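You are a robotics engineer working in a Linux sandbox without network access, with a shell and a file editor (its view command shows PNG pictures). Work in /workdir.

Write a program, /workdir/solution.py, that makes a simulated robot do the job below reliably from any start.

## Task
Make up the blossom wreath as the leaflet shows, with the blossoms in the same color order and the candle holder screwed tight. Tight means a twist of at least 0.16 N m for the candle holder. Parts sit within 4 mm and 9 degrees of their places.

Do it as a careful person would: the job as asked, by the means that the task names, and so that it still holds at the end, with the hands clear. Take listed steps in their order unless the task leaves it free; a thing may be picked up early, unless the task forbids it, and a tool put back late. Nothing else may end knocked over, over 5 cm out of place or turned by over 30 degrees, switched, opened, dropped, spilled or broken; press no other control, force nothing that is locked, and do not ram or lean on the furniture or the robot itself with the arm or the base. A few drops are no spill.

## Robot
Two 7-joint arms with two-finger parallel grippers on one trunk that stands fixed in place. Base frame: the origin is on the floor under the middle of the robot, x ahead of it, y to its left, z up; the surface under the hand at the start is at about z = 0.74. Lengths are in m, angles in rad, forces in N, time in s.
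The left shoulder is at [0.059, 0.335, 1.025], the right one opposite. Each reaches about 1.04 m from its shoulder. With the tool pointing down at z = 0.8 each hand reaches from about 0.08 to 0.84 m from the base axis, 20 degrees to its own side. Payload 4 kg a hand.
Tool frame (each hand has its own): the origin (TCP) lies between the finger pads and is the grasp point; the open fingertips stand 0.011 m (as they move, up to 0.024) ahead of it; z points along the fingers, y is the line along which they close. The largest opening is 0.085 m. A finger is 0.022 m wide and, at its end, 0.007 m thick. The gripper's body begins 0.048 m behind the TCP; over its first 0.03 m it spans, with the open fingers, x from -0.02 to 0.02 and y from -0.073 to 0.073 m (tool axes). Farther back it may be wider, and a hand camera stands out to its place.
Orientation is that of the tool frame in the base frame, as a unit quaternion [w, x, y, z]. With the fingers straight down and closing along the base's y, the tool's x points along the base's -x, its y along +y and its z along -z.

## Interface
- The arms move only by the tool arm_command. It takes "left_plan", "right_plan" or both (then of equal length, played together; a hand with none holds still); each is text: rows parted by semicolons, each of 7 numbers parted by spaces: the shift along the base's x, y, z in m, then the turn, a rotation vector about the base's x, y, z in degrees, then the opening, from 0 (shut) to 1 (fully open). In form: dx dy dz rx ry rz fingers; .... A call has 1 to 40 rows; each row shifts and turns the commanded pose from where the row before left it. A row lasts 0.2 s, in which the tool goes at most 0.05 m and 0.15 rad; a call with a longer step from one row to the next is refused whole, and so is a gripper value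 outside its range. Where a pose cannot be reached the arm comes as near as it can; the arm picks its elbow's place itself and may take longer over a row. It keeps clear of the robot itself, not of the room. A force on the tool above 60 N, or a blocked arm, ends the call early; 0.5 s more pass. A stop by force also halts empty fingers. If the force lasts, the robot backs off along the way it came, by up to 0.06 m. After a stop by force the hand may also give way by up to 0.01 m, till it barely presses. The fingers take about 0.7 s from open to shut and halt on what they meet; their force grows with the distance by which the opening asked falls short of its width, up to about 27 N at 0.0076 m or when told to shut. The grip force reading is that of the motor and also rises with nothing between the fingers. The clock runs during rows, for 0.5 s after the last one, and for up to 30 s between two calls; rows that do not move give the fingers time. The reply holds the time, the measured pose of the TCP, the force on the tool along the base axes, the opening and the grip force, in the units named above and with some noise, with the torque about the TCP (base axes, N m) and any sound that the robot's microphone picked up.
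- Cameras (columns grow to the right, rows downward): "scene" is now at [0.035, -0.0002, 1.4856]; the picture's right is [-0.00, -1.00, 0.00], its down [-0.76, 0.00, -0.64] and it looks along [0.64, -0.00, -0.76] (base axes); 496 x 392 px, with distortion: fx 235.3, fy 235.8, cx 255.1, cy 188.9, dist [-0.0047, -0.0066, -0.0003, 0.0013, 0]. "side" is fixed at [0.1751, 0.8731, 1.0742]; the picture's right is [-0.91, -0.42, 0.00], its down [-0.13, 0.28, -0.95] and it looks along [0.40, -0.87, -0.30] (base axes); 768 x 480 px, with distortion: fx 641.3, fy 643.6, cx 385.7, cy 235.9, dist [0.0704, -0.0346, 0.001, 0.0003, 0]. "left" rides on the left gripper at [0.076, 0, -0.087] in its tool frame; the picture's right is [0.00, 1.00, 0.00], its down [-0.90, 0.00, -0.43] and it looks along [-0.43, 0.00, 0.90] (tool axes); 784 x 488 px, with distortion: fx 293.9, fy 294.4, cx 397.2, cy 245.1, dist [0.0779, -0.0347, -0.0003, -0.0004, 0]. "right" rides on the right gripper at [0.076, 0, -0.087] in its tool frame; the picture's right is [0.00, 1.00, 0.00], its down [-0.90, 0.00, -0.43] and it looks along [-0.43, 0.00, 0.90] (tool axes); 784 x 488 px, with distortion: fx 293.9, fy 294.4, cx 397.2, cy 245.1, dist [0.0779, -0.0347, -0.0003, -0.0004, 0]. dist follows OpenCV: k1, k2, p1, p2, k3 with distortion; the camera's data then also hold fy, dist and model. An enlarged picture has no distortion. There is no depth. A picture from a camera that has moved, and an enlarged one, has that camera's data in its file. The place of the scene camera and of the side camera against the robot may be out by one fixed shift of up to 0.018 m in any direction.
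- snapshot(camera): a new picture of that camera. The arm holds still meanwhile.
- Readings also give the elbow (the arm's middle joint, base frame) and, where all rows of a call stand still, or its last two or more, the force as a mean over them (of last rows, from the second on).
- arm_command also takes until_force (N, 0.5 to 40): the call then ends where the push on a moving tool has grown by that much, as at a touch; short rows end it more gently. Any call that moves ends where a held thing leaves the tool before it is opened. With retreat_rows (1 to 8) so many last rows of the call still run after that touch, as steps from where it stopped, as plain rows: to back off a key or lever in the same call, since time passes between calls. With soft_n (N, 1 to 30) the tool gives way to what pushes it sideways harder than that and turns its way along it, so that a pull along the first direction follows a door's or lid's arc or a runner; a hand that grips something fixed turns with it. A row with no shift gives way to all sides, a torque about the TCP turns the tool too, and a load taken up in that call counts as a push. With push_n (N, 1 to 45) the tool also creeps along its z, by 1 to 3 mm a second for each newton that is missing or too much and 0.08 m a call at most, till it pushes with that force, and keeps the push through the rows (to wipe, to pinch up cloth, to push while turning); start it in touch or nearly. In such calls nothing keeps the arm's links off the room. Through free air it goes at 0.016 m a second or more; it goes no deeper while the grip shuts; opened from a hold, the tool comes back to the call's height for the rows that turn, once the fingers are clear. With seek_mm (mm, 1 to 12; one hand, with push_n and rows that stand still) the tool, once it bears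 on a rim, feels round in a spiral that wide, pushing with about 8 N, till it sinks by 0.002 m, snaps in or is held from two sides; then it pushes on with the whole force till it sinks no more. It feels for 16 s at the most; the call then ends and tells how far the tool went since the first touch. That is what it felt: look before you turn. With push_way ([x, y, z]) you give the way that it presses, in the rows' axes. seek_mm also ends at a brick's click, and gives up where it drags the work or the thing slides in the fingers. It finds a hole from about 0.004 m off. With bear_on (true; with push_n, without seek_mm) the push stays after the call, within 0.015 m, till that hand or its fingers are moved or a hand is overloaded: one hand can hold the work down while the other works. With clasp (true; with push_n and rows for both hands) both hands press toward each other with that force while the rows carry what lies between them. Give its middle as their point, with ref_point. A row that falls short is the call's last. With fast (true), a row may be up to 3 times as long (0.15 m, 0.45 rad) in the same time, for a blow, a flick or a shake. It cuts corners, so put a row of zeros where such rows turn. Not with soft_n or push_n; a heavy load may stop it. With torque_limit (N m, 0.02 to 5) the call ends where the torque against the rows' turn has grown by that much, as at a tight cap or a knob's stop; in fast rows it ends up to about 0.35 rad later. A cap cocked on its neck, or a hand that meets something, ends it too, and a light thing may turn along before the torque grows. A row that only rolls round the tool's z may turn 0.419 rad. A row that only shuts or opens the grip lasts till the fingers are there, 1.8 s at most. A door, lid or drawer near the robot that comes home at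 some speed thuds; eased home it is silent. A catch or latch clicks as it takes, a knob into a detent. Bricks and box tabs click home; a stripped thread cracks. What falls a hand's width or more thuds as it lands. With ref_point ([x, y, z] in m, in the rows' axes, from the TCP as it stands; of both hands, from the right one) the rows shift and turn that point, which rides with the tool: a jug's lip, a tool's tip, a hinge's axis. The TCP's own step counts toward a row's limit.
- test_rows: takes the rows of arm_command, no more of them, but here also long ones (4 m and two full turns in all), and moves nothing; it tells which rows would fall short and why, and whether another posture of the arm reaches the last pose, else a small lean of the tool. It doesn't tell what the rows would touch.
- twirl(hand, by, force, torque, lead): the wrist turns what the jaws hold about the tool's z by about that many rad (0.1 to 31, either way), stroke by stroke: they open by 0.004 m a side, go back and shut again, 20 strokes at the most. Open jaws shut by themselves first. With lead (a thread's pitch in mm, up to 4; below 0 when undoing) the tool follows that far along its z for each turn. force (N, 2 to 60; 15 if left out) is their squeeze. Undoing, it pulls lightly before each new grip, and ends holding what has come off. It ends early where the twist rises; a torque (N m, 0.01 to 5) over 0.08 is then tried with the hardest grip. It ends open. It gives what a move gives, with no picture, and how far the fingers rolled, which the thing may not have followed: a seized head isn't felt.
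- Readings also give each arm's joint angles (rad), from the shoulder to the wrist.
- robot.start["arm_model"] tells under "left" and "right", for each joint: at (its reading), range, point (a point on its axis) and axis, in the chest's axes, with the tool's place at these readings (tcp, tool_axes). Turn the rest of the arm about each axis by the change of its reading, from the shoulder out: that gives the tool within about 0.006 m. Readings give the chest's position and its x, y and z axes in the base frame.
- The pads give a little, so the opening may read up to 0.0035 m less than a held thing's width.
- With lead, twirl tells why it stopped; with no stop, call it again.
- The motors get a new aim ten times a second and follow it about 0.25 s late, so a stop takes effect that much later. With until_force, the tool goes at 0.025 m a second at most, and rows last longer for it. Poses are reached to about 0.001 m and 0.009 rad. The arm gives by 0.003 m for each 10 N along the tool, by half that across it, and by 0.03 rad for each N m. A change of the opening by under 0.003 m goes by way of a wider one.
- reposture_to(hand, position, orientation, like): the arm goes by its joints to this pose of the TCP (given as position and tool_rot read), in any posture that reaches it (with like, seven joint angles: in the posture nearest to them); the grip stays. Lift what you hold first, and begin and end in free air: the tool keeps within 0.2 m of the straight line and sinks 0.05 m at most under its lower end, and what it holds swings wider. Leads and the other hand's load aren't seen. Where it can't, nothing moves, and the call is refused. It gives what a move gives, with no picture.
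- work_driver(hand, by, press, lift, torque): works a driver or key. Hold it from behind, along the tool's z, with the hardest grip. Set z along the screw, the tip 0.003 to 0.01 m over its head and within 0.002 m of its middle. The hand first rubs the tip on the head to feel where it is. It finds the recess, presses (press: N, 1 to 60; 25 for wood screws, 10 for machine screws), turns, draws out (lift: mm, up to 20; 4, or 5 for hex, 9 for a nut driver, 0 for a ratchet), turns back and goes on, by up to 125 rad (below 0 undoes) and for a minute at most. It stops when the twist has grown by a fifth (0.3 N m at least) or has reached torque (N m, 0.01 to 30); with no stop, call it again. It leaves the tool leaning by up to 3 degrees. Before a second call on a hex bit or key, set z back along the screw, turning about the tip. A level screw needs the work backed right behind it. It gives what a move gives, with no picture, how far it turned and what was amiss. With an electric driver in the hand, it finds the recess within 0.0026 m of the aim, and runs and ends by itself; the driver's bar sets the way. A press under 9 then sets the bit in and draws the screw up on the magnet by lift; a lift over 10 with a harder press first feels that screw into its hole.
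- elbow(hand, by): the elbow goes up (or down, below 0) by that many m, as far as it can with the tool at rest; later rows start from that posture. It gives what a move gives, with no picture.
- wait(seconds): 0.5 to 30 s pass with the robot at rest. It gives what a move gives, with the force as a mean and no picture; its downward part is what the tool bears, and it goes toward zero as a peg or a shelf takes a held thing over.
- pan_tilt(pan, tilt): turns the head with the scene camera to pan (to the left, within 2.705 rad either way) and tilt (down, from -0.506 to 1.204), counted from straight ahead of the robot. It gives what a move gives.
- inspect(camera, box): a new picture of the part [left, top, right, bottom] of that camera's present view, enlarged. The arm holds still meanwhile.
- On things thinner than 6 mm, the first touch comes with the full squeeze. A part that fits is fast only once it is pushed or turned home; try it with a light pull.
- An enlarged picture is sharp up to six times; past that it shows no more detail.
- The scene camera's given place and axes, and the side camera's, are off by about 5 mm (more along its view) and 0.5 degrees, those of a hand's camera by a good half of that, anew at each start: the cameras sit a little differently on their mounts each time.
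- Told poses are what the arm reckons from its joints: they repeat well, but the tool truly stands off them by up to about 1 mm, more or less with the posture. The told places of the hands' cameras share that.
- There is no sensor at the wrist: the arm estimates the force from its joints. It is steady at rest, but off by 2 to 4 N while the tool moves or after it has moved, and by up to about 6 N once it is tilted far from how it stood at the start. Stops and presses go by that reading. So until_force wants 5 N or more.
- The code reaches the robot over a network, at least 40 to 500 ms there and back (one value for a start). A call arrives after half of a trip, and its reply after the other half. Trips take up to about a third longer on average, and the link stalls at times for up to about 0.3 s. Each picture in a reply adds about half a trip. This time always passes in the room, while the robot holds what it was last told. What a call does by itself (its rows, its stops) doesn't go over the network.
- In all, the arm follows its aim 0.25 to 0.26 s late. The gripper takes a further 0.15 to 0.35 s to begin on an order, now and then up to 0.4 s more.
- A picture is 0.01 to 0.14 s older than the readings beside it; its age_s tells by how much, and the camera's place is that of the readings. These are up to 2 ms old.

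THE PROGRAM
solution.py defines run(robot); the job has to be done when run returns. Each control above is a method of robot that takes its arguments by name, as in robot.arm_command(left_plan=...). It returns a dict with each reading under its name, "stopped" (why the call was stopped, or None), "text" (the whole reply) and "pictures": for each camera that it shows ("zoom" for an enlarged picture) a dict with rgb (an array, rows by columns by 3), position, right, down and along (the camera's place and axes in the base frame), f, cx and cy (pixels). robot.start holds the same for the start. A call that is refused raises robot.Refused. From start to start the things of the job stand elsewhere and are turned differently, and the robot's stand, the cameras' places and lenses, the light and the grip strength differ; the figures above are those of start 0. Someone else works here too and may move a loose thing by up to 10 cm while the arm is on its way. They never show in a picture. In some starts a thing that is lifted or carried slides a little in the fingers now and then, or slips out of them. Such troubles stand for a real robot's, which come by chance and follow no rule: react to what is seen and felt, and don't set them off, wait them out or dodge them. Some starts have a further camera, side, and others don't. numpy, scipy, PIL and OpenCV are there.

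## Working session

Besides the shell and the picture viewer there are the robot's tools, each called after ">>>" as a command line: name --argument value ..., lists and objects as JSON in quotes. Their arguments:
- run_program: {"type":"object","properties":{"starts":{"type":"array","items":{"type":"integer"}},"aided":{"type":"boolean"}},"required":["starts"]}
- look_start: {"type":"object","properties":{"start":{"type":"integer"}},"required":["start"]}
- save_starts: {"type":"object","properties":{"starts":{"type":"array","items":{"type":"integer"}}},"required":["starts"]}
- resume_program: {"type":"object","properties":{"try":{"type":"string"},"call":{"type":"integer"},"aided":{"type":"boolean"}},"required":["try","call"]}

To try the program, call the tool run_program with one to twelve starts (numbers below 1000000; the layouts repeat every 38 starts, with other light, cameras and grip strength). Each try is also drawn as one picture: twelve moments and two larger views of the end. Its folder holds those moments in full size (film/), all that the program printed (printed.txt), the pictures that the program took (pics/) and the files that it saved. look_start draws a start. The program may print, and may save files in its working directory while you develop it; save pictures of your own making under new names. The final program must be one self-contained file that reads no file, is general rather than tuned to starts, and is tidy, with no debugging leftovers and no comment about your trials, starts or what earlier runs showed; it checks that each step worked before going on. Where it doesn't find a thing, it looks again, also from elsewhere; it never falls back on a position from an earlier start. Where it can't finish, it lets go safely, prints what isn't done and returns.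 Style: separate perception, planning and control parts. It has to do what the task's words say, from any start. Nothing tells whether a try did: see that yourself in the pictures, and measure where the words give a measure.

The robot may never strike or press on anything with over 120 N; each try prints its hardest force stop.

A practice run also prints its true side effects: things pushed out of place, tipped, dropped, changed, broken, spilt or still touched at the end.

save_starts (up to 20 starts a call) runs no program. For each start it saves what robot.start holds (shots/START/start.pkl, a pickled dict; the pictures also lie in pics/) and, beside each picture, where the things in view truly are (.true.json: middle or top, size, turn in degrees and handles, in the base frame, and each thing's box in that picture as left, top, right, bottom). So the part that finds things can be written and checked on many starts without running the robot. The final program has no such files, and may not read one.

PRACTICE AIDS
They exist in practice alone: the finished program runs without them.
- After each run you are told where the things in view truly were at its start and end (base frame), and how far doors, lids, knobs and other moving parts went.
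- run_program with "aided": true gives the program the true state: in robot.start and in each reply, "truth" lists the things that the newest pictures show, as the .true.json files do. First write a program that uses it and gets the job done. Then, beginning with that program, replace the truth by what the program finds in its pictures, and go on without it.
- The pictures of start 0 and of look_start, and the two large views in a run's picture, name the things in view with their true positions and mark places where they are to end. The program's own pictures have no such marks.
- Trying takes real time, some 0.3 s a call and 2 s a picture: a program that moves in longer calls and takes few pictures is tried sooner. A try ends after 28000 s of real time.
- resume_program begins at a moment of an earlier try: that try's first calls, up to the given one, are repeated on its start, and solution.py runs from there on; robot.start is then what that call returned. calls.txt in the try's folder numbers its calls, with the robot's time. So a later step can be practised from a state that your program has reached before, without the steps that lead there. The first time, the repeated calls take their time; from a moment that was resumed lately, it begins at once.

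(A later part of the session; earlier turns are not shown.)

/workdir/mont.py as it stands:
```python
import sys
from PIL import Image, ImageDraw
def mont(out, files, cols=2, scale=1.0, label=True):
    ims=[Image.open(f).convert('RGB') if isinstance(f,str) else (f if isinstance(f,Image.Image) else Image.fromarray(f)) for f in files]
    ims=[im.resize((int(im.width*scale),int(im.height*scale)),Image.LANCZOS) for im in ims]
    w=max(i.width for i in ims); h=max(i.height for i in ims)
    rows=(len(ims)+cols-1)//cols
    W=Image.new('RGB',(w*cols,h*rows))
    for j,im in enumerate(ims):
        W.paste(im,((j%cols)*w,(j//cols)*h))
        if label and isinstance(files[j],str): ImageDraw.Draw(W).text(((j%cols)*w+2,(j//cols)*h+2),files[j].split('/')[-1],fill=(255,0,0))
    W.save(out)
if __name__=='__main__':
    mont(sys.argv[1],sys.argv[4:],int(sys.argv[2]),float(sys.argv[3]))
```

View /workdir/runs/031_start12/film.png

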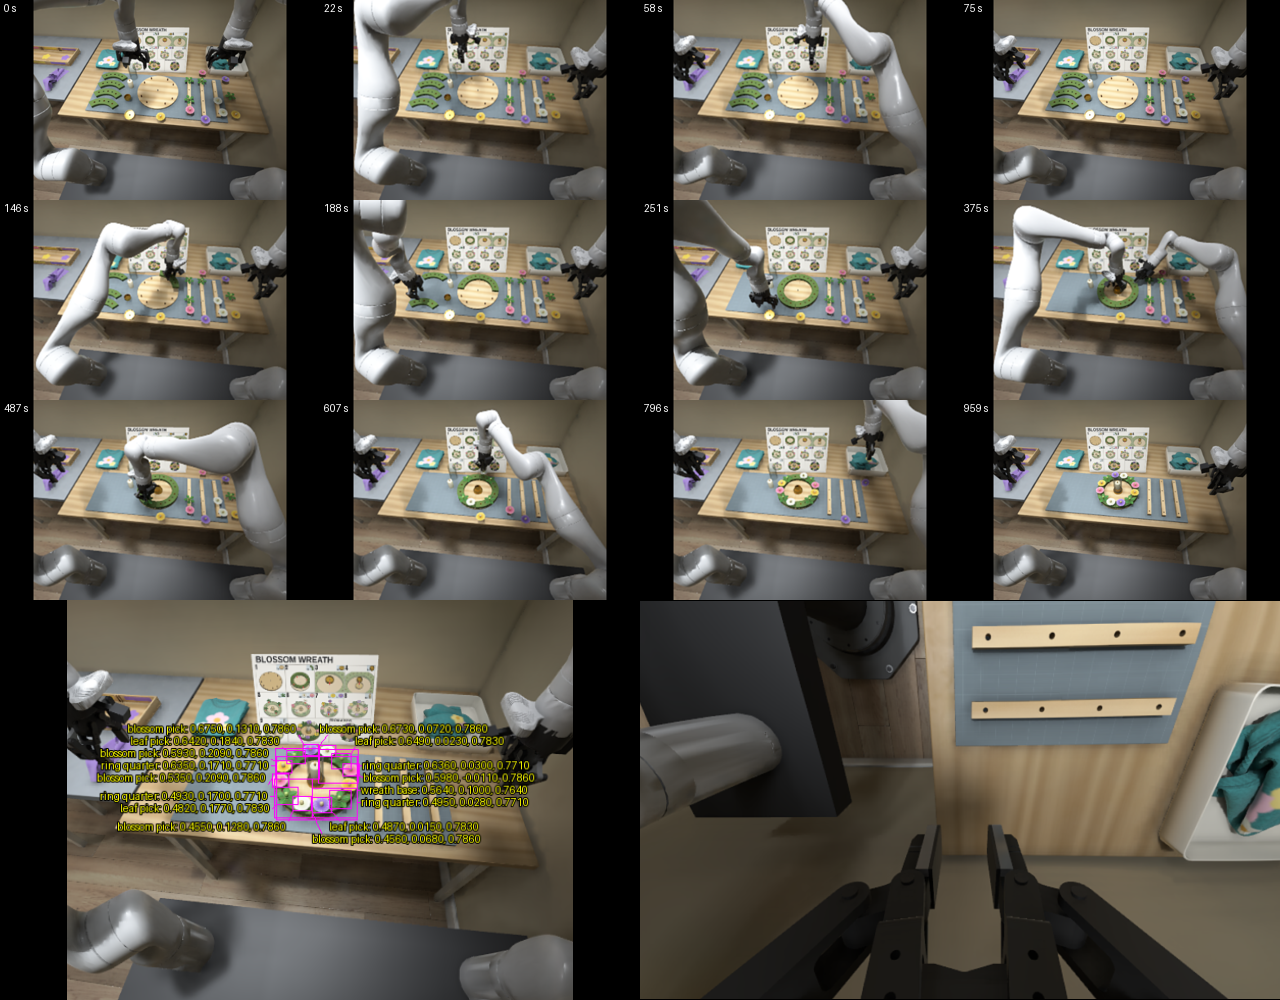

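```bash
cd /workdir && ls runs/031_start12 | grep -v '^0' ; ls runs/031_start12/film; for s in 11 12; do echo == $s; grep -n -B9 -A7 '>>> Trying' runs/031_start$s/log.txt | cut -c1-330; done
```

```text
calls.txt
film
film.png
log.txt
moves.bin
pics
printed.txt
solution.py
state.pkl
00_0s.png
01_22s.png
02_58s.png
03_75s.png
04_146s.png
05_188s.png
06_251s.png
07_375s.png
08_487s.png
09_607s.png
10_796s.png
11_959s.png
== 11
379-      true [675. 131.] foot 764 tilt 0 yaw 91.0
380-#322 t708.5 r 14  p[ 674.9 -369.6  875.1] F[ 0.8 -1.8 -0.4] o26.0 g0 
381-   sight_lying #323 purple blossom sup 0.78 d[ 0.2 -0.8 -0.5 -0.4  0.1 -0.2] tilt 0.1 at [ 675.6 -369.8  740. ]  0.2s
382-      true [ 675. -370.] foot 740 tilt 0 yaw -121.0
383-#324 t710.6 r 5  p[ 675.8 -369.9  830.1] F[ 0.  -0.7 -0.6] o26.0 g0 
384-#325 t712.8 r 8 {'until_force': 9} p[ 675.9 -369.5  799.5] F[ 0.7 -0.5 -0.4] o26.0 g0 
385-#326 t714.2 r 2  p[ 675.8 -369.8  799.3] F[ 0.7 -0.6 -1. ] o0.0 g33 
386-#327 t715.6 r 2  p[ 675.8 -369.9  799.3] F[ 0.7 -0.7 -1. ] o26.0 g0 
387-#328 t717.6 r 7  p[ 675.7 -369.7  875. ] F[ 0.1 -1.3 -0.5] o26.0 g0 
388:>>> Trying to seat the purple blossom: the fingers did not get round the purple blossom
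389-#329 t721.7 r 16  p[ 689.9 -298.8  990.5] F[ 0.6 -0.2 -0.8] o26.0 g0 
390-#331 t724.6 r 5  p[ 586.6 -295.3  994.9] F[ 0.9 -0.8  0.1] o26.0 g0 
391-#333 t726.8 r 5  p[ 642.  -376.9  965.5] F[ 0.6 -0.2 -0.4] o26.0 g0 
392-   find #334 3 views 21s [('purple blossom', (150, [563.0, -389.0, 752.0], np.float64(0.64)))]
393-#335 t749.5 r 6  p[ 614.3 -299.8  997.4] F[ 0.2 -0.8 -0.7] o26.0 g0 
394-#337 t752.0 r 5  p[ 512.4 -299.5  996.6] F[ 0.9 -1.1 -0.1] o26.0 g0 
395-#339 t754.2 r 5  p[ 563.1 -381.6  969.2] F[ 0.  -0.8 -0.1] o26.0 g0 
== 12
367-#314 t747.2 r 8 {'until_force': 9} p[ 702.8 -357.5  800. ] F[0.4 0.4 1.8] o26.0 g0 
368-#315 t748.7 r 2  p[ 702.7 -357.6  800.1] F[0.5 0.5 1.6] o12.4 g45 
369-#316 t750.0 r 3  p[ 703.2 -357.1  822.1] F[ 0.9  0.8 -0.6] o12.4 g45 
370-#317 t755.7 r 20  p[631.3 113.6 877.6] F[0.7 0.6 0.7] o12.4 g45 
371-   sight_held #318 purple blossom sup 0.80 d[ 1.1  1.   0.3  2.7 -3.7  0.4] tilt 4.7 at [633.5 115.2 816.7]  0.2s
372-      true [632. 115.] foot 815 tilt 5 yaw 92.0
373-   sight_fixed #319  sup 0.64 d[ 0.4 -0.4 -0.  -0.  -0.   0.5] tilt 0.0 at [565.6  99.1 761.8]  0.1s
374-      true [564. 100.] foot 748 tilt 0 yaw -89.0
375-#320 t758.6 r 6  p[660.9 125.2 877.9] F[ 0.5  0.6 -0.1] o12.4 g45 right hand out of reach, approached as far as the arm can: row 2 (row 2: the arm is stretched; short by 0.017 m and 0.035 rad)
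376:>>> Trying to seat the purple blossom: the right arm was stopped: out of reach
377-#321 t760.2 r 4  p[661.1 125.2 877.9] F[0.2 0.5 0. ] o12.4 g44 
378-#322 t765.3 r 19  p[ 703.5 -358.1  835. ] F[1.1 1.2 1.1] o12.4 g44 
379-#323 t769.1 r 15 {'until_force': 6} p[ 703.5 -357.2  800.1] F[0.2 0.3 5.9] o12.4 g44 
380-#324 t771.2 r 2  p[ 703.5 -357.2  800.2] F[1.5 0.5 1.6] o25.7 g0 
381-#325 t773.4 r 7  p[ 690.3 -359.   871.4] F[0.9 0.6 1.2] o25.7 g0 
382:>>> Trying to seat the purple blossom: the purple blossom can't be seated as it is held
383-#326 t777.0 r 13  p[ 698.  -297.3  982.3] F[ 0.5  0.7 -0.1] o25.7 g0 
384-#328 t779.8 r 5  p[ 596.2 -294.   990.3] F[1.3 0.9 0.5] o25.7 g0 
385-#330 t782.2 r 5  p[ 653.4 -372.4  959.7] F[1.4 0.3 0.9] o25.7 g0 
386-   find #331 3 views 12s [('purple blossom', (53, [680.0, -355.0, 760.0], np.float64(0.66)))]
387-#332 t796.3 r 6  p[ 690.5 -297.   982.3] F[0.8 1.2 0.4] o25.7 g0 
388-#334 t799.3 r 6  p[ 590.4 -293.9  987.7] F[0.6 1.4 1. ] o25.7 g0 
389-#336 t801.6 r 5  p[ 645.2 -372.2  958. ] F[1.1 1.  0.1] o25.7 g0 
```

```bash
cd /workdir && cat src/40_kinematics.py src/45_paths.py; sed -n 395,440p runs/031_start11/log.txt | cut -c1-220
```

```text
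# =============================================================================
# Planning: the arms' postures
# =============================================================================

# The cost from which a posture or a path won't do.
BARRED = 30


class Chain:
    """One arm's joints. All methods take and give arrays of many postures at once."""

    def __init__(self, model, chest):
        self.rest = np.array(model["at"])
        self.low, self.high = np.array(model["range"]).T
        self.points = apply(chest, model["point"])
        self.axes = unit(model["axis"]) @ chest[:3, :3].T
        self.tool = chest @ make_pose(model["tcp"], turn(rotvec(np.array(model["tool_axes"]).T)))

    def forward(self, joints):
        """The tool's poses, and a point on each joint's axis with that axis."""
        joints = np.atleast_2d(joints)
        poses = np.tile(np.eye(4), (len(joints), 1, 1))
        points, axes = [], []
        for angle, point, axis in zip((joints - self.rest).T, self.points, self.axes):
            points.append(poses[:, :3, :3] @ point + poses[:, :3, 3])
            axes.append(poses[:, :3, :3] @ axis)
            skew = np.cross(np.eye(3), axis)
            own = np.eye(3) + np.sin(angle)[:, None, None] * skew + (1 - np.cos(angle))[:, None, None] * (skew @ skew)
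            poses[:, :3, :3] = poses[:, :3, :3] @ own
            poses[:, :3, 3] = points[-1] - poses[:, :3, :3] @ point
        return poses @ self.tool, np.stack(points, 1), np.stack(axes, 1)

    def solve(self, targets, joints, ease=np.ones(7), rounds=12):
        """The least change of the joints that reaches the targets, and whether it does."""
        joints = np.array(np.atleast_2d(joints), float)
        for _ in range(rounds):
            poses, points, axes = self.forward(joints)
            miss = np.c_[targets[..., :3, 3] - poses[:, :3, 3],
                         rotvec(targets[..., :3, :3] @ poses[:, :3, :3].transpose(0, 2, 1))]
            slopes = np.concatenate([np.cross(axes, poses[:, None, :3, 3] - points), axes], 2) * ease[:, None]
            gram = slopes.transpose(0, 2, 1) @ slopes + 1e-4 * np.eye(6)
            change = (slopes @ np.linalg.solve(gram, miss[..., None]))[..., 0] * ease
            joints += change / np.maximum(1, np.abs(change).max(1, keepdims=True) / 0.5)
        return joints, np.abs(miss).max(1) < 2e-3

    def slack(self, joints):
        return np.minimum(joints - self.low, self.high - joints)

    def follow(self, poses, joints):
        """The postures that the arm takes along a path, or None where it can't."""
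        track, least_slack = [], np.minimum(self.slack(joints) - 0.01, 0.03)
        for pose in poses:
            joints, reached = self.solve(pose, joints, rounds=4)
            if not reached[0] or np.any(self.slack(joints) < least_slack):
                return None
            track.append(joints[0])
        return np.array(track)

    def strain(self, joints, strip):
        """How bad postures are. The arm is to stay over the strip (least y, greatest y)."""
        joints = np.atleast_2d(joints)
        points = self.forward(joints)[1]
        elbow, wrist, slack = points[:, 3], points[:, 5], self.slack(joints)
        sideways = np.c_[elbow[:, 1], wrist[:, 1]]
        outside = np.maximum(0, np.maximum(strip[0] - sideways, sideways - strip[1])).max(1)
        cost = (outside / 0.015) ** 2 + (np.maximum(0, 0.4 - slack) ** 2).sum(1) * 15
        barred = (slack.min(1) < 0.08) | (elbow[:, 2] < points[:, 1, 2] + 0.05) | (wrist[:, 0] < 0.14)
        return cost + BARRED * barred

    def postures(self, targets, strip):
        """For each tool pose, the best posture with the elbow up, and its cost."""
        swivels = np.array([0, -0.5, 0.5, -1.0, 1.0])
        targets = np.repeat(np.reshape(targets, (-1, 4, 4)), len(swivels), 0)
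        joints = np.tile([0, 0.6, 0, 1.6, 0, 0.95, 0], (len(targets), 1))
        joints[:, 2] = np.resize(swivels, len(targets))
        hand_length = np.linalg.norm(self.tool[:3, 3] - self.points[5])
        wanted = targets[:, :3, 3] - hand_length * targets[:, :3, 2] - self.points[0]
        present = self.forward(joints)[1][:, 5] - self.points[0]
        joints[:, 0] = wrap(azimuth(wanted.T) - azimuth(present.T)) * self.axes[0, 2]
        poses, _, axes = self.forward(joints)
        rest = poses[:, :3, :3].transpose(0, 2, 1) @ targets[:, :3, :3]
        joints[:, 6] = (np.arctan2(rest[:, 1, 0] - rest[:, 0, 1], rest[:, 0, 0] + rest[:, 1, 1])
                        * (axes[:, 6] * poses[:, :3, 2]).sum(1))
        fixed_swivel = 1.0 - np.eye(7)[2]
        joints = self.solve(targets, joints, fixed_swivel, rounds=10)[0]
        flipped = joints * [1, 1, 1, 1, 1, -1, 1] + [0, 0, 0, 0, np.pi, 0, np.pi]
        joints = np.stack([joints, flipped], 1).reshape(-1, 7)
        joints, reached = self.solve(np.repeat(targets, 2, 0), joints, fixed_swivel, rounds=4)
        joints = wrap(joints)
        cost = self.strain(joints, strip) + 0.4 * abs(joints[:, 2]) + 0.2 * abs(joints[:, 4])
        cost += np.clip(0.3 - joints[:, 5], 0, 0.3) * 4
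        cost = np.where(reached & (cost < BARRED), cost, np.inf).reshape(-1, 2 * len(swivels))
        best = np.arange(len(cost)), cost.argmin(1)
        return joints.reshape(len(cost), -1, 7)[best], cost[best]
# =============================================================================
# Planning: free room and paths
# =============================================================================


def cloud(hulls, spacing):
    """Points on the edges and diagonals of hulls, about one in each cell of that size."""
    points = np.concatenate([np.linspace(a, b, int(np.linalg.norm(a - b) / spacing) + 2)
                             for hull in hulls for a, b in combinations(hull, 2)])
    points = np.concatenate(list(hulls) + [points])
    return points[np.unique(np.round(points / spacing), axis=0, return_index=True)[1]]


@lru_cache(maxsize=None)
def hand_cloud(opening_mm):
    """Points of the fingers' ends, and of the rest of the hand, in the tool frame."""
    fingers = finger_hulls(opening_mm * MM)
    return cloud(fingers[:4], 6 * MM), cloud(fingers[4:] + HAND_HULLS, 16 * MM)


@lru_cache(maxsize=None)
def shape_cloud(kind, spacing_mm=8):
    return cloud(SHAPES[kind].hulls, spacing_mm * MM)


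class HeightMap:
    """The height of whatever stands on the table, over a grid."""

    CELL, CORNER, SIZE = 3 * MM, np.array([-0.1, -1.0]), (670, 440)

    def __init__(self, ground, hulls):
        heights = np.full(self.SIZE, ground, np.float32)
        for hull in sorted(hulls, key=lambda h: h[:, 2].max()):
            cv2.fillConvexPoly(heights, cv2.convexHull(self.cells(hull)), float(max(ground, hull[:, 2].max())))
        self._grown = {0: heights}

    def cells(self, points):
        cells = np.round((points[..., :2] - self.CORNER) / self.CELL).astype(np.int32)
        return np.clip(cells, 0, np.array(self.SIZE[::-1], np.int32) - 1)

    def clearance(self, poses, points, berth):
        """For each pose, the least height of its points over anything within berth of them."""
        grow = int(round(berth / self.CELL))
        if grow not in self._grown:
            disc = cv2.getStructuringElement(cv2.MORPH_ELLIPSE, (2 * grow + 1,) * 2)
            self._grown[grow] = cv2.dilate(self._grown[0], disc)
        poses = np.reshape(poses, (-1, 4, 4))
        placed = points @ poses[:, :3, :3].transpose(0, 2, 1) + poses[:, None, :3, 3]
        cells = self.cells(placed)
        return (placed[..., 2] - self._grown[grow][cells[..., 1], cells[..., 0]]).min(1)

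    def free_spots(self, level):
        """The middles of bare patches at that height, the roomiest first."""
        room = cv2.distanceTransform(np.uint8(abs(self._grown[0] - level) < MM), cv2.DIST_L2, 5) * self.CELL
        while room.max() > 0.03:
            cell = cv2.minMaxLoc(room)[3]
            cv2.circle(room, cell, int(0.07 / self.CELL), 0, -1)
            yield np.r_[self.CORNER + self.CELL * np.array(cell), level]


def straight(start, end, pace, spin=0.14):
    """Poses from start (left out) to end, at most pace and spin apart."""
    step = step_between(start, end)
    count = int(np.ceil(max(np.linalg.norm(step[:3]) / pace, np.linalg.norm(step[3:]) / spin, 1e-9)))
    return [nudged(start, step * k / count) for k in range(1, count + 1)]


def sweep(start, end, roll, bow, pace):
    """Poses from start to end that roll the tool by roll and bow out sideways by bow."""
    way = end[:3, 3] - start[:3, 3]
    lean = rotvec(swing(start[:3, 2], end[:3, 2]))
    count = int(max((np.linalg.norm(way) + abs(bow)) / pace, np.hypot(np.linalg.norm(lean), roll) / 0.14)) + 1
    aside = bow * unit(np.cross(way, UP))
    return np.array([spun(nudged(start, np.r_[s * way + np.sin(np.pi * s) * aside, s * lean]), s * roll)
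                     for s in np.linspace(0, 1, count + 1)])


def lifted_over(heights, poses, points, gap):
    """The poses raised into one arch that keeps the points gap above everything."""
    needed = poses[:, 2, 3] + np.maximum(0, gap - heights.clearance(poses, points, 15 * MM))
    poses = poses.copy()
    poses[:, 2, 3] = np.minimum(np.maximum.accumulate(needed), np.maximum.accumulate(needed[::-1])[::-1])
    return poses


def plan_route(chain, joints, start, end, heights, points, strip, pace, gap):
    """The least awkward clear path that the arm can follow from its posture, and its cost."""
    short, routes = roll_between(start, end), [(None, np.inf)]
    bows = np.array([0, -0.15, 0.15, -0.3, 0.3, -0.45, 0.45]) * min(0.3, flat_distance(start[:3, 3], end[:3, 3]))
    for roll in (short, short - np.copysign(2 * np.pi, short)):
        arches = [lifted_over(heights, sweep(start, end, roll, bow, pace), points, gap) for bow in bows]
        detours = [arch[:, 2, 3].max() + 0.25 * abs(bow) for arch, bow in zip(arches, bows)]
        for choice in np.argsort(detours)[:3]:
            path = [start]
            for pose in [*arches[choice], end]:
                if np.abs(step_between(path[-1], pose)).max() > 1e-5:
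                    path += straight(path[-1], pose, min(1.3 * pace, 0.049), 0.148)
            track = chain.follow(path, joints)
            if track is not None:
                strain = chain.strain(track, strip)
                on_the_way = strain.max() - strain[[0, -1]].max()
                routes.append((path[1:], strain[-1] + 0.5 * on_the_way + 0.08 * abs(roll)))
                if on_the_way < 1:
                    break
    return min(routes, key=lambda route: route[1])


def viewpoint(eye, target, yaw, mount):
    """The tool pose that puts its camera at eye, with the target well clear of the fingers."""
    upright = pointing_down(yaw)
    sight = upright @ [-np.sin(14 * DEG), 0, np.cos(14 * DEG)]
    rotation = swing(sight, unit(target - eye)) @ upright
    return make_pose(eye - rotation @ mount[:3, 3], rotation)
#339 t754.2 r 5  p[ 563.1 -381.6  969.2] F[ 0.  -0.8 -0.1] o26.0 g0 
   find #340 3 views 21s [('purple blossom', (150, [564.0, -388.0, 753.0], np.float64(0.59)))]
#341 t779.3 r 11  p[ 525.7 -387.   867. ] F[ 0.8 -0.1  0.1] o18.8 g0 
   sight_lying #342 purple blossom sup 0.67 d[-0.  -0.2 -0.5 -0.2  0.1 -0.2] tilt 150.1 at [ 547.8 -390.3  779.8]  0.2s
      true [ 558. -389.] foot 726 tilt 150 yaw 23.0
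#343 t781.4 r 5  p[ 536.2 -388.1  821.8] F[-0.3 -0.9 -0.2] o18.8 g0 
#344 t783.6 r 8 {'until_force': 9} p[ 542.5 -390.3  793.2] F[ 0.9 -1.  -0.4] o18.8 g0 
#345 t785.2 r 2  p[ 542.5 -390.3  793.4] F[ 0.8 -1.1 -0.5] o6.0 g38 
#346 t786.5 r 3  p[ 542.6 -390.5  815.3] F[-0.3 -0.6 -0.2] o6.0 g38 
#347 t793.2 r 17  p[ 400.2  -98.7 1047.6] F[ 0.2 -0.6 -1.5] o6.0 g38 
#348 t795.4 r reposture_to  p[ 407.3  -48.  1038.6] F[-0.6 -0.5 -1.3] o6.0 g38 
#349 t797.4 r reposture_to  p[ 414.3    2.6 1028.7] F[-0.9 -1.  -1.7] o6.0 g38 
#350 t799.7 r reposture_to  p[ 421.7   54.4 1019.5] F[-0.3 -0.6 -2.5] o6.0 g38 
   sight_held #351 purple blossom sup 0.60 d[-0.2  0.   0.4 -0.5 -0.2 -0.2] tilt 90.5 at [ 419.8   68.7 1018.4]  1.8s
      true [421.  90.] foot 982 tilt 90 yaw 0.0
#352 t804.8 l reposture_to  p[ 407.2  430.3 1037.5] F[0.6 3.2 0.6] o54.8 g0 
#353 t807.1 l reposture_to  p[ 413.6  339.3 1027.2] F[ 1.   2.7 -0.5] o54.8 g0 
#354 t808.9 l reposture_to  p[ 421.   248.6 1016.6] F[0.7 2.3 1.9] o54.8 g0 
#355 t810.6 l 4  p[ 420.   202.9 1017.5] F[1.4 3.1 0.2] o26.0 g0 
   sight_lying #356 purple blossom sup 0.76 d[ 0.2 -0.1 -0.1  0.8 -0.   0.4] tilt 89.7 at [ 420.    68.5 1018.3]  0.3s
      true [420.  90.] foot 982 tilt 90 yaw 0.0
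#357 t812.8 l 5  p[ 419.4  158.3 1019.2] F[1.8 1.9 1.3] o26.0 g0 
#358 t815.0 l 8 {'until_force': 9} p[ 419.7  128.  1018.8] F[1.2 2.5 0.4] o26.0 g0 
#359 t816.6 l 2  p[ 419.7  127.9 1018.7] F[1.2 2.3 1. ] o12.4 g40 
#360 t818.1 r 2  p[ 421.6   54.5 1019.6] F[ 0.7 -0.1 -3. ] o18.8 g0 
#361 t820.4 r 8  p[ 439.   -16.7 1034.2] F[-0.4 -0.3 -3.2] o18.8 g0 
#362 t824.4 r 11  p[ 399.  -319.7 1048.2] F[ 1.8 -0.5 -0.5] o18.8 g0 
#363 t829.7 l 20  p[445.1 128.1 883.1] F[-0.7  0.2  1.2] o12.4 g40 
   sight_held #364 purple blossom sup 0.70 d[-0.2  0.3 -0.1  0.3  0.4 -0.2] tilt 0.5 at [444.9 128.4 823.3]  0.2s
      true [445. 127.] foot 823 tilt 1 yaw -134.0
   sight_fixed #365  sup 0.61 d[ 0.1  1.4 -0.   0.  -0.  -0.4] tilt 0.0 at [565.6 102.  762.7]  0.2s
      true [565. 100.] foot 748 tilt 0 yaw -90.0
#366 t832.5 l 7  p[455.   71.4 860.5] F[ 0.5 -0.5  2.2] o12.4 g39 
#367 t833.7 l 3  p[455.8  71.  843.4] F[ 0.7 -0.2  1.3] o12.4 g40 
#368 t836.6 l 10 {'until_force': 9} p[455.8  71.  824.1] F[-0.7  1.7  1.8] o12.4 g39 stopped in row 10 (left hand)
#369 t838.0 l 2  p[455.8  71.  824.1] F[-0.1  1.8  1.7] o25.6 g0 
#370 t840.3 l 8  p[455.2  72.5 899.1] F[-0.2  0.9  0.3] o25.6 g0 
   sight_lying #371 purple blossom sup 0.81 d[ 0.2 -0.3 -0.4  0.3 -0.1  0.3] tilt 0.3 at [456.4  71.5 764.3]  0.3s
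      true [456.  70.] foot 764 tilt 0 yaw -134.0
#372 t844.3 l 12  p[600.3 294.  872.5] F[0.4 0.2 1.6] o46.8 g0 
   sight_lying #373 white candle sup 0.72 d[-0.5 -0.  -0.6 -0.2  0.4  0. ] tilt 0.2 at [615.4 293.9 749.5]  0.2s
#374 t846.1 l 4  p[605.  294.1 847.7] F[0.2 0.3 1.4] o46.8 g0 
#375 t849.4 l 13 {'until_force': 9} p[612.4 294.4 797.6] F[-0.2  1.2  2.1] o46.8 g0 
#376 t851.0 l 2  p[612.4 294.3 798.9] F[0.7 0.6 1.9] o33.2 g39 
#377 t852.2 l 3  p[611.9 294.2 820.2] F[ 0.4  1.1 -0.5] o33.2 g39 
#378 t855.9 l 11  p[520.3 118.9 884.9] F[0.4 1.7 1.7] o33.2 g40 
```

```bash
cd /workdir && cat src/30_finding.py; cat dev/common.py
```

```text
# =============================================================================
# Perception: finding the loose parts
# =============================================================================

# The parts' hues, and how far they spread.
HUES = {"green": ((-0.37, -0.29), (0.14, 0.28)), "dark green": ((-0.62, -0.33), (0.19, 0.30)),
        "brass": ((0.10, -0.72), (0.22, 0.48)),
        "white": ((-0.125, 0.17), (0.06, 0.11)), "pink": ((0.40, 0.45), (0.25, 0.18)),
        "yellow": ((0.04, -0.62), (0.16, 0.36)), "purple": ((0.10, 0.77), (0.20, 0.30)),
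        "wood": ((0.01, 0.0), (0.08, 0.13)), "mat": ((-0.23, 0.32), (0.07, 0.11))}
GREENS, BLOSSOM_COLOURS = ("green", "dark green"), ("white", "pink", "yellow", "purple")
# The support from which a fit leaves no doubt, and the share of it that will do.
SURE = {"quarter": 0.62, "blossom": 0.55, "leaf": 0.54, "dish": 0.46, "holder": 0.5, "candle": 0.45, "glass": 0.42}
FAIR = 0.62


@dataclass(eq=False)
class Part:
    """A part of the kit; seat is its place on the base, once it has been put there."""
    kind: str
    colour: str
    pose: np.ndarray = None
    seat: np.ndarray = None
    doubtful: bool = False

    def __str__(self):
        return f"{self.colour} {self.kind}"

    @property
    def shape(self):
        return SHAPES[self.kind]

    @property
    def middle(self):
        return apply(self.pose, self.shape.skin.mean(0))

    @property
    def hulls(self):
        return [apply(self.pose, hull) for hull in self.shape.hulls]

    def box(self, margin):
        points = np.concatenate(self.hulls)
        return box_corners(points.min(0) - [margin, margin, 0], points.max(0) + [margin, margin, 0])

    def passes_for(self, other, place):
        """Whether what looks like another part at a place may be this one."""
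        if self.colour != other.colour and (self.colour in GREENS or other.colour in GREENS):
            return False
        spots = apply(self.pose, self.shape.skin) if self.kind == "quarter" else self.middle[None]
        return np.linalg.norm((spots - place) * [1, 1, 0.7], axis=1).min() < (0.012 if len(spots) > 1 else 0.024)


def likeness(hues, *colours):
    """How well hues match any of some colours, from 0 to 1."""
    total = 0
    for (red, blue), (red_spread, blue_spread) in map(HUES.get, colours):
        off = ((hues[..., 0] - red) / red_spread) ** 2 + ((hues[..., 1] - blue) / blue_spread) ** 2
        total = total + 1 / (1 + off * off * off)
    return np.minimum(total, 1)


def colour_share(views, points, *colours):
    """For each point, how much of what the views show there has any of some colours."""
    shown = [view.shows(points) for view in views]
    total = sum(seen * likeness(view.hues(points), *colours) for seen, view in zip(shown, views))
    return total / np.maximum(sum(shown), 1.3)


def leftover(view, known, colour):
    """The view with the known parts masked out, but for whatever on them has that colour and not theirs."""
    rest, hues = copy(view), view.hues()
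    sought = likeness(hues, colour)
    for theirs in {other.colour for other in known} & set(HUES):
        beside = view.without(hull for other in known if other.colour == theirs for hull in other.hulls).clear
        rest.clear = rest.clear & (beside | (sought - likeness(hues, theirs) > 0.5))
    return rest


def nearest_views(views, point, count=4):
    around = point + arc(0.035, 0, 12)[0]
    return sorted((v for v in views if v.shows(around).mean() > 0.45),
                  key=lambda v: flat_distance(v.eye, point) - 0.4 * v.shows(around).mean())[:count]


class Area:
    """A level grid on the mat over which things are sought, leaving out what some hulls cover."""

    CELL = 2 * MM

    def __init__(self, middle, halves, ground, left_out):
        xs, ys = (at + spread(half, self.CELL) for at, half in zip(middle, halves))
        self.points = grid(xs, ys, [ground]).reshape(len(xs), len(ys), 3)
        self.open = np.ones((len(xs), len(ys)), np.uint8)
        for hull in left_out:
            corners = ((hull - self.points[0, 0])[:, 1::-1] / self.CELL).astype(np.int32, order="C")
            cv2.fillConvexPoly(self.open, cv2.convexHull(corners), 0)

    def peaks(self, layers, heights, least):
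        """The places where maps, one for each height, have their peaks; the highest first."""
        best, level = np.max(layers, 0).astype(np.float32), np.argmax(layers, 0)
        cells = np.nonzero((best > least) & (best == cv2.dilate(best, np.ones((19, 19)))) & self.open)
        places = self.points[cells] + np.outer(np.asarray(heights)[level[cells]], UP)
        return list(places[np.argsort(-best[cells])])

    def patches(self, views, size, *colours):
        """The middles of patches of some colours that are about that size."""
        heights, layers = np.arange(4, 55, 10) * MM, []
        for height in heights:
            share = colour_share(views, self.points[::2, ::2] + height * UP, *colours)
            share = cv2.resize(share, self.points.shape[1::-1])
            agreed, wide = (cv2.GaussianBlur(share ** 3, (0, 0), k * size / self.CELL) for k in (0.25, 0.55))
            doubted = cv2.GaussianBlur(share * (1 - share), (0, 0), 0.55 * size / self.CELL)
            layers.append((agreed - 1.1 * wide) * (wide / (wide + doubted + 1e-3)) ** 2)
        return self.peaks(layers, heights, 0.004)

    def edge_matches(self, views, height, faint, templates):
        """Maps of how well the edges at a height match templates: weights times squared normals, as complex numbers."""
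        field, count = 0, 0
        for view in views:
            pixels = view.project(self.points + height * UP)
            shown = np.float32(sample(view.clear, pixels) > 0)
            plan = cv2.GaussianBlur(view.colours(pixels, 1.0), (0, 0), 0.6)
            light = plan.mean(-1, keepdims=True)
            dx, dy = np.gradient(np.dstack([light, 1.7 * (plan - light)]), axis=(0, 1))
            weight = shown / ((dx * dx + dy * dy).sum(-1) + (0.7 * faint * (light[..., 0] + 40)) ** 2)
            field, count = field + ((dx + 1j * dy) ** 2).sum(-1) * weight, count + shown
        return [(cv2.filter2D(field.real, -1, template.real) + cv2.filter2D(field.imag, -1, template.imag))
                / cv2.filter2D(count + 0.7, -1, abs(template)) for template in templates]

    def rings(self, views, shape):
        """The middles of level circles that could be a round part's rim."""
        across = spread(max(shape.rim_radii) + 4 * MM, self.CELL)
        offsets = across[:, None] + 1j * across
        ring = sum(np.exp(2j * np.angle(offsets) - ((abs(offsets) - r) / (1.8 * MM)) ** 2) for r in shape.rim_radii)
        heights = shape.rim_z + np.array([-7, 0, 14]) * MM
        layers = [self.edge_matches(views, height, shape.faint, [ring])[0] for height in heights]
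        return [place - (shape.rim_z - shape.skin[:, 2].mean()) * UP for place in self.peaks(layers, heights, 0.15)]

    def tubes(self, views, shape):
        """The middles of pairs of lines that could be the sides of a lying tube."""
        across, templates = spread(0.8 * shape.height, self.CELL), []
        for way in np.exp(1j * np.arange(0, 180, 6) * DEG):
            offsets = (across[:, None] + 1j * across) / way
            sides = np.exp(-((abs(offsets.real) - 1.04 * shape.radius) / (3 * MM)) ** 2)
            templates.append(way ** 2 * sides * np.interp(abs(offsets.imag) / shape.height, (0.45, 0.6, 0.8), (1, -1, 0)))
        heights = shape.radius + np.array([-5, 5, 20, 35]) * MM
        return self.peaks([np.max(self.edge_matches(views, height, shape.faint, templates), 0) for height in heights],
                          heights, 0.04)


def centred(shape, middle, rotation):
    return make_pose(middle - rotation @ shape.skin.mean(0), rotation)


def leanings(most):
    """Rotations that lean z to all sides, by up to most and about 18 degrees apart."""
    return [turn(tilt * heading(side)) for tilt in np.arange(0, most + 0.01, 18 * DEG)
            for side in np.linspace(0, 2 * np.pi, int(20 * np.sin(tilt)) + 1, endpoint=False)]


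def with_petals_matched(fit, views, prior):
    """A blossom's fit, turned about its stem so that the petals' ruffles match."""
    shape = SHAPES["blossom"]
    count = len(shape.edge)
    matches = [match_edges(view, shape, fit.pose, 2 * MM) for view in views]
    misses, slopes, weights = [], [], []
    for m in matches:
        rim = m.index < count
        rolled = np.array([shape.edge[(m.index[rim] - k) % count] @ turn(UP * k * 2 * np.pi / count).T
                           for k in range(count)])
        misses.append(((m.view.project(apply(fit.pose, rolled)) - m.pixels[rim]) * m.normals[rim]).sum(-1))
        slopes.append(m.slopes(fit.pose)[rim])
        weights.append(m.weights[rim])
    misses, slopes, weights = np.hstack(misses), np.vstack(slopes), np.hstack(weights)
    misses -= (misses * weights) @ slopes @ np.linalg.solve(slopes.T @ (slopes * weights[:, None]) + prior, slopes.T)
    likeliest = np.argsort(np.abs(misses) @ weights)[:3]
    return best_of(fit_pose(shape, spun(fit.pose, k * 2 * np.pi / count), views, prior, (MM, 0.7 * MM, 0.5 * MM))
                   for k in likeliest)


def refit(kind, pose, views, prior, coarseness=2 * MM):
    """The exact pose of a part whose pose is known as well as the prior says."""
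    shape = SHAPES[kind]
    fit = best_of([fit_pose(shape, pose, views, prior), home_in(shape, pose, views, prior, coarseness)])
    if kind == "leaf":
        return best_of(fit_pose(shape, spun(fit.pose, spin * DEG), views, prior, (1.5 * MM, MM, 0.7 * MM, 0.5 * MM))
                       for spin in range(0, 360, 72))
    if kind == "candle" and tilt_of(fit.pose) > 45 * DEG:
        return best_of(fit_pose(shape, end, views, stiffness(2 * MM, 0.05))
                       for end in (fit.pose, upended(fit.pose, shape.bands[1, 1] / 2)))
    return best_of([fit, with_petals_matched(fit, views, prior)]) if kind == "blossom" else fit


def blossom_colour(hues):
    """The blossom colour that is nearest to most of the hues."""
    red, blue = np.median(hues, 0)
    if blue > 0.3 and red > -0.03:
        return "purple" if blue - red > 0.38 else "pink"
    return "yellow" if blue < -0.17 else "white"


def right_way_up(kind, fit, views):
    """Tells a part from its upturned twin, which has the same outline."""
    shape = SHAPES[kind]
    if kind in ("candle", "glass"):
        return fit
    height = {"quarter": RING_HEIGHT / 2}.get(kind, shape.skin[:, 2].mean())
    twin = refit(kind, upended(fit.pose, height), views, stiffness(2 * MM, 0.06))
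    if kind == "quarter":
        return twin if colour_share(views, apply(fit.pose, shape.eyelets), "green").mean() > 0.5 else fit
    doubt = 1 if isinstance(shape, Pick) else 0.65
    return max(fit, twin, key=lambda each: each.support * (doubt if tilt_of(each.pose) > 115 * DEG else 1))


def confirm(part, pose, views, shift=3 * MM, lean=0.15):
    """Fits a part that lies near a pose. A fit on the wrong colour has no support."""
    shape = part.shape
    if part.kind == "quarter":
        pose = pose if tilt_of(pose) < 90 * DEG else upended(pose, RING_HEIGHT / 2)
        centre = make_pose(-RING_MIDDLE * heading(0))
        poses = np.array([spun(pose @ centre, slide * DEG) @ inverse(centre) for slide in (0, -30, -15, 15, 30)])
        pose = poses[pose_scores(shape, pose, poses, views, 2.5 * MM).argmax()]
        lean /= 3
    fit = refit(part.kind, pose, views, stiffness(shift, lean, lever=pose[:3, :3] @ shape.skin.mean(0)))
    if fit.support > 0.45 * SURE[part.kind]:
        fit = right_way_up(part.kind, fit, views)
    skin = apply(fit.pose, shape.skin)
    hues = np.concatenate([view.hues(skin)[view.shows(skin)] for view in views] + [np.zeros((1, 2))])
    if (likeness(hues, *GREENS).mean() > 0.4) != (part.colour in GREENS) and part.kind != "glass":
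        fit.support = 0.0
    if part.kind == "blossom" and blossom_colour(hues) != part.colour:
        fit.support = 0.0
    return fit


def trials_at(part, middle, views, most_lean):
    """For each lean of a part, the pose in which its silhouette best covers a patch of colour."""
    shape = part.shape
    spins = {"quarter": np.arange(0, 360, 5), "leaf": np.arange(0, 72, 14.4)}.get(part.kind, np.zeros(1)) * DEG
    cell = 3 * MM if part.kind == "quarter" else 1.5 * MM
    half, play = 36, 20
    plane = middle + cell * grid(spread(half + play, 1), spread(half + play, 1), [0])
    colours = {part.colour, *GREENS} if isinstance(shape, Pick) else {part.colour}
    patches = [np.float32(view.shows(plane) * likeness(view.hues(plane), *colours)).reshape(2 * (half + play) + 1, -1)
               for view in views]
    sights = np.array([(view.eye - middle) / (view.eye - middle)[2] for view in views])
    shifts = grid(spread(12, 1), spread(12, 1), spread(0.018, 3 * MM) / cell) @ np.r_[np.eye(3)[:2], [sights.mean(0)]]
    cells = [np.clip(np.round(shifts - shifts[:, 2:] * sight).astype(int) + play, 0, 2 * play).T for sight in sights]

    def best_cover(pose):
        hulls = [(apply(pose, hull) - middle) / cell for hull in shape.hulls]
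        cover = 0
        for patch, sight, (rows, columns, _) in zip(patches, sights, cells):
            shadow = np.zeros((2 * half + 1,) * 2, np.float32)
            for hull in hulls:
                corners = np.round(8 * ((hull - hull[:, 2:] * sight)[:, 1::-1] + half))
                cv2.fillConvexPoly(shadow, cv2.convexHull(corners.astype(np.int32, order="C")), 1, shift=3)
            margin = cv2.dilate(shadow, np.ones((9, 9))) - shadow
            cover += cv2.matchTemplate(patch, shadow - margin, cv2.TM_CCORR)[rows, columns] / shadow.sum()
        return Fit(shifted(pose, cell * shifts[cover.argmax()]), cover.max() / len(views))

    return [best_of(best_cover(centred(shape, middle, leaning @ turn(UP * spin))) for spin in spins)
            for leaning in leanings(min(most_lean, {"quarter": 18 * DEG, "dish": 36 * DEG}.get(part.kind, np.pi)))]


def tube_at(shape, middle, views):
    """The rough pose of a tube that lies near a place."""
    shifts = grid(spread(0.012, 0.004), spread(0.004, 0.004), spread(0.024, 0.006))

    def best_at(yaws, tilts):
        rotations = [turn(UP * yaw) @ turn([0, tilt, 0]) for yaw, tilt in grid(yaws, tilts) * DEG]
        return best_of(best_shift(shape, centred(shape, middle, r), views, shifts @ r.T, 2 * MM) for r in rotations)

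    level = best_at(np.arange(0, 180, 7.5), [90]).pose
    return best_at(azimuth(level[:3, 2]) / DEG + spread(4, 4), 90 + spread(28, 7))


def trial_poses(part, views, area, known, tipped):
    """Rough poses in which a part might lie, the likeliest first."""
    shape, has_rim = part.shape, part.kind not in ("quarter", "leaf")

    def worthwhile(places, count):
        return [place for place in places if len(nearest_views(views, place)) > 1
                and not any(other.passes_for(part, place) for other in known)][:count]

    standing = []
    for place in worthwhile(area.rings(views, shape), 24) if has_rim else ():
        pose, near = centred(shape, place, np.eye(3)), nearest_views(views, place)
        if part.kind != "blossom" or colour_share(near, apply(pose, shape.skin), part.colour).mean() > 0.15:
            standing.append(best_shift(shape, pose, near, grid(*[spread(2 * MM, 2 * MM)] * 3), 1.5 * MM))
    if has_rim and not tipped:
        return [fit.pose for fit in ranked(standing)]
    if part.kind == "glass":
        places = worthwhile(area.tubes(views, shape), 12)
        lying = [tube_at(shape, place, nearest_views(views, place)) for place in places]
        return [fit.pose for fit in ranked(lying)[:6] + ranked(standing)[:6]]
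    rest = {view: leftover(view, known, part.colour) for view in views}
    colours = GREENS if part.kind == "leaf" else [part.colour]
    places = worthwhile(area.patches(rest.values(), 0.04 if tipped else 0.055, *colours), 6 if tipped else 16)
    if part.kind == "blossom":
        places += worthwhile(area.patches(rest.values(), 0.018, *GREENS), 3)
    by_place = [ranked(trials_at(part, place, [rest[view] for view in nearest_views(views, place, 3)], np.pi * tipped))
                for place in places]
    by_rank = [ranked(fits) for fits in zip(*by_place)]
    return [fit.pose for fits in [*by_rank[:1], ranked(standing)[:3], *by_rank[1:5]] for fit in fits]


def find_parts(sought, known, views, area):
    """Gives a pose to each sought part that the views show, and tells which are still missing.

    Parts that stand are sought first, then those that lie tipped.
    """
    missing, known = list(sought), list(known)
    for tipped in (False, True):
        for kind, colour in dict.fromkeys((part.kind, part.colour) for part in missing):
            alike = [part for part in missing if (part.kind, part.colour) == (kind, colour)]
            doubtful = []

            def is_free(pose):
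                trial = Part(kind, colour, pose)
                return not any(other.passes_for(trial, trial.middle) for other in known)

            def accept(fit):
                if alike and is_free(fit.pose):
                    known.append(alike.pop(0))
                    known[-1].pose, known[-1].doubtful = fit.pose, tipped
                    missing.remove(known[-1])

            poses = filter(is_free, trial_poses(alike[0], views, area, known, tipped))
            for pose in islice(poses, 2 * len(alike) + (20 if tipped else 4)):
                near = nearest_views(views, Part(kind, colour, pose).middle)
                if alike and len(near) > 1:
                    fit = confirm(alike[0], pose, near)
                    if 0.5 < fit.support / SURE[kind] < 1.2:
                        fit = best_of([fit, confirm(alike[0], fit.pose, near, 5 * MM, 0.2)])
                    if fit.support > SURE[kind] + 0.2 * tipped:
                        accept(fit)
                    elif tipped and fit.support > FAIR * SURE[kind]:
                        doubtful.append(fit)
            for fit in ranked(doubtful):
                accept(fit)
    return missing
import os; os.environ["OMP_NUM_THREADS"]=os.environ["OPENBLAS_NUM_THREADS"]="1"
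import sys,glob,pickle,json,time
sys.path.insert(0,'/workdir')
for _f in sorted(glob.glob('/workdir/src/*.py')): exec(compile(open(_f).read(),_f,'exec'))
from mont import mont
np.set_printoptions(precision=4,suppress=True,linewidth=200)
def told(p):
    U,_,Vt=np.linalg.svd(np.c_[p['right'],p['down'],p['along']]); return make_pose(p['position'],U@Vt)
def draw(view,items,scale=1,gain=1):
    im=cv2.resize(np.clip(view.rgb*float(gain),0,255).astype(np.uint8),None,fx=scale,fy=scale,interpolation=cv2.INTER_AREA if scale<1 else cv2.INTER_CUBIC)
    for k,(shape,pose) in enumerate(items):
        for u in outline(view,shape,pose)[2]: cv2.circle(im,tuple((((u+.5)*scale-.5)*16).astype(int)),12,(255,0,0),-1,cv2.LINE_AA,4)
    return im
def mkview(d):
    v=View.__new__(View); v.__dict__.update(d); v.smoothed={}; return v
def load(i):
    d=pickle.load(open(f'/workdir/data/s{i}.pkl','rb'))
    for k in ('left_cal','right_cal','left_survey','right_survey'): d[k]=[mkview(x) for x in d[k]]
    for k in ('scene','leaflet'): d[k]=mkview(d[k])
    return d
def crop(v,p,half=0.05,size=200,items=(),gain=1):
    u=v.project(np.array(p)); r=half/v.pixel_size(np.array(p)); s=size/(2*r)
    M=np.array([[s,0,size/2-s*u[0]],[0,s,size/2-s*u[1]]]); im=cv2.warpAffine(np.clip(v.rgb*float(gain),0,255).astype(np.uint8),M,(size,size),flags=cv2.INTER_CUBIC)
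    for shape,pose in items:
        for q in outline(v,shape,pose)[2]: cv2.circle(im,tuple(((q*s+M[:,2])*16).astype(int)),8,(255,0,0),-1,cv2.LINE_AA,4)
    return im
def label(im,t):
    cv2.putText(im,str(t),(2,12),0,0.42,(0,0,0),3); cv2.putText(im,str(t),(2,12),0,0.42,(255,255,255),1); return im
def near(views,p,n):
    return sorted([v for v in views if v.shows(np.array(p))],key=lambda v:flat_distance(v.eye,p))[:n]
def loadb(i):
    d=load(i); c=d['left_base'][:3,3]
    for s in ('left','right'):
        for v in d[s+'_cal']+d[s+'_survey']: v.balance=0.
        b=np.median(d[s+'_cal'][0].hues(c+arc(0.07,0,100)[0]),0)
        for v in d[s+'_cal']+d[s+'_survey']: v.balance=b
    return d
cv2.setNumThreads(1)
def shot(run,n,name='*'):
    f=sorted(glob.glob(f'/workdir/runs/{run}/{int(n):04d}_{name}.pkl'))[0]; lab,pose,fit,d,extra=pickle.load(open(f,'rb')); v=mkview(d)
    calls=[l.split() for l in open(f'/workdir/runs/{run}/calls.txt')]; k=sum(1 for c in calls if c[0].isdigit() and int(c[0])<=int(n) and 'inspect' in c)
    g=sorted(glob.glob(f'/workdir/runs/{run}/pics/*_zoom.png'),key=lambda s:int(s.split('/')[-1].split('_')[0]))
    v.rgb=np.ascontiguousarray(cv2.imread(g[k-1])[...,::-1]); v.clear=np.unpackbits(v.clear).reshape(v.rgb.shape[:2])
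    return lab,pose,fit,v,extra
def moves(run):
    f=open(f'/workdir/runs/{run}/moves.bin','rb'); out=[]
    try:
        while True: out.append(pickle.load(f))
    except EOFError: return out
def mpose(m):
    h,r=m[3],m[4]; return make_pose(r[h+'_position'],Rotation.from_quat(np.roll(r[h+'_tool_rot'],-1)).as_matrix())
def mpath(ms,n):
    k=[m[0] for m in ms].index(n); m=ms[k]; prev=[x for x in ms[:k] if x[3]==m[3]][-1]; P=[mpose(prev)]
    for row in m[2][m[3]+'_plan'].split(';'): P.append(nudged(P[-1],np.array(row.split(),float)[:6]*[1,1,1,DEG,DEG,DEG]))
    return P,prev,m
def state(run):
    base,middle,leaflet,terrain,poses,steps,arms=pickle.load(open(f'/workdir/runs/{run}/state.pkl','rb')); T=Table(); T.base=base; T.middle,T.leaflet,T.terrain=middle,leaflet,terrain
    for p,q in zip(T.parts,poses): p.pose=q
    class R: pass
    r=R(); r.start=pickle.load(open(f'/workdir/shots/{int(run.split("start")[1])%38}/start.pkl','rb')); link=Link(r); A=[Arm(link,n) for n in('left','right')]
    for a,x in zip(A,arms): a.mount,a.balance=x
    return T,[Step(s[0],'dark green' if s[0]=='leaf' else s[1],s[2]) for s in steps],A
def findcase(f):
    sought,known,V,area,truth=pickle.load(open(f,'rb')); V=[mkview(d) for d in V]
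    for v in V: v.rgb=cv2.imdecode(v.rgb,1); v.clear=np.unpackbits(v.clear).reshape(v.rgb.shape[:2])
    A=Area.__new__(Area); A.__dict__.update(area); mk=lambda d:Part(d['kind'],'dark green' if d['kind']=='leaf' else d['colour'],d['pose'],d['seat'])
    if 'open' not in area: P=A.points; A=mkarea(P.mean((0,1)),(P[-1,-1]-P[0,0])[:2]/2,P[0,0,2],area['leaflet'])
    return [mk(d) for d in sought],[mk(d) for d in known],V,A,truth
def mkarea(c,h,z,leaflet): return Area(c,h,z,[apply(levelled(leaflet), box_corners((-0.005, -0.215, 0), (0.5, 0.215, 0)))])
def setup(i):
    f=f'/workdir/data/setup{i}.pkl'
    if not os.path.exists(f):
        d=loadb(i); T=Table(); T.set_base(d['left_base']); T.leaflet=pickle.load(open('data/leaflet.pkl','rb'))[i]; F=list(pickle.load(open('data/found.pkl','rb'))[i])
        for p in T.parts:
            k=[n for n,x in enumerate(F) if x[0]==p.kind and x[1].split()[-1]==p.colour.split()[-1]][0]; p.pose=F.pop(k)[2]
        T.terrain=map_terrain(d['left_survey']+d['right_survey'],T.area(T.middle,(0.3,0.56)),T.base,T.leaflet,T.known())
        pickle.dump((T.base,T.middle,T.leaflet,T.terrain,[p.pose for p in T.parts]),open(f,'wb'))
    T=Table(); T.base,T.middle,T.leaflet,T.terrain,P=pickle.load(open(f,'rb'))
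    for p,q in zip(T.parts,P): p.pose=q
    class R: pass
    r=R(); r.start=pickle.load(open(f'/workdir/shots/{i}/start.pkl','rb')); link=Link(r)
    return T,[Arm(link,n) for n in('left','right')]
```

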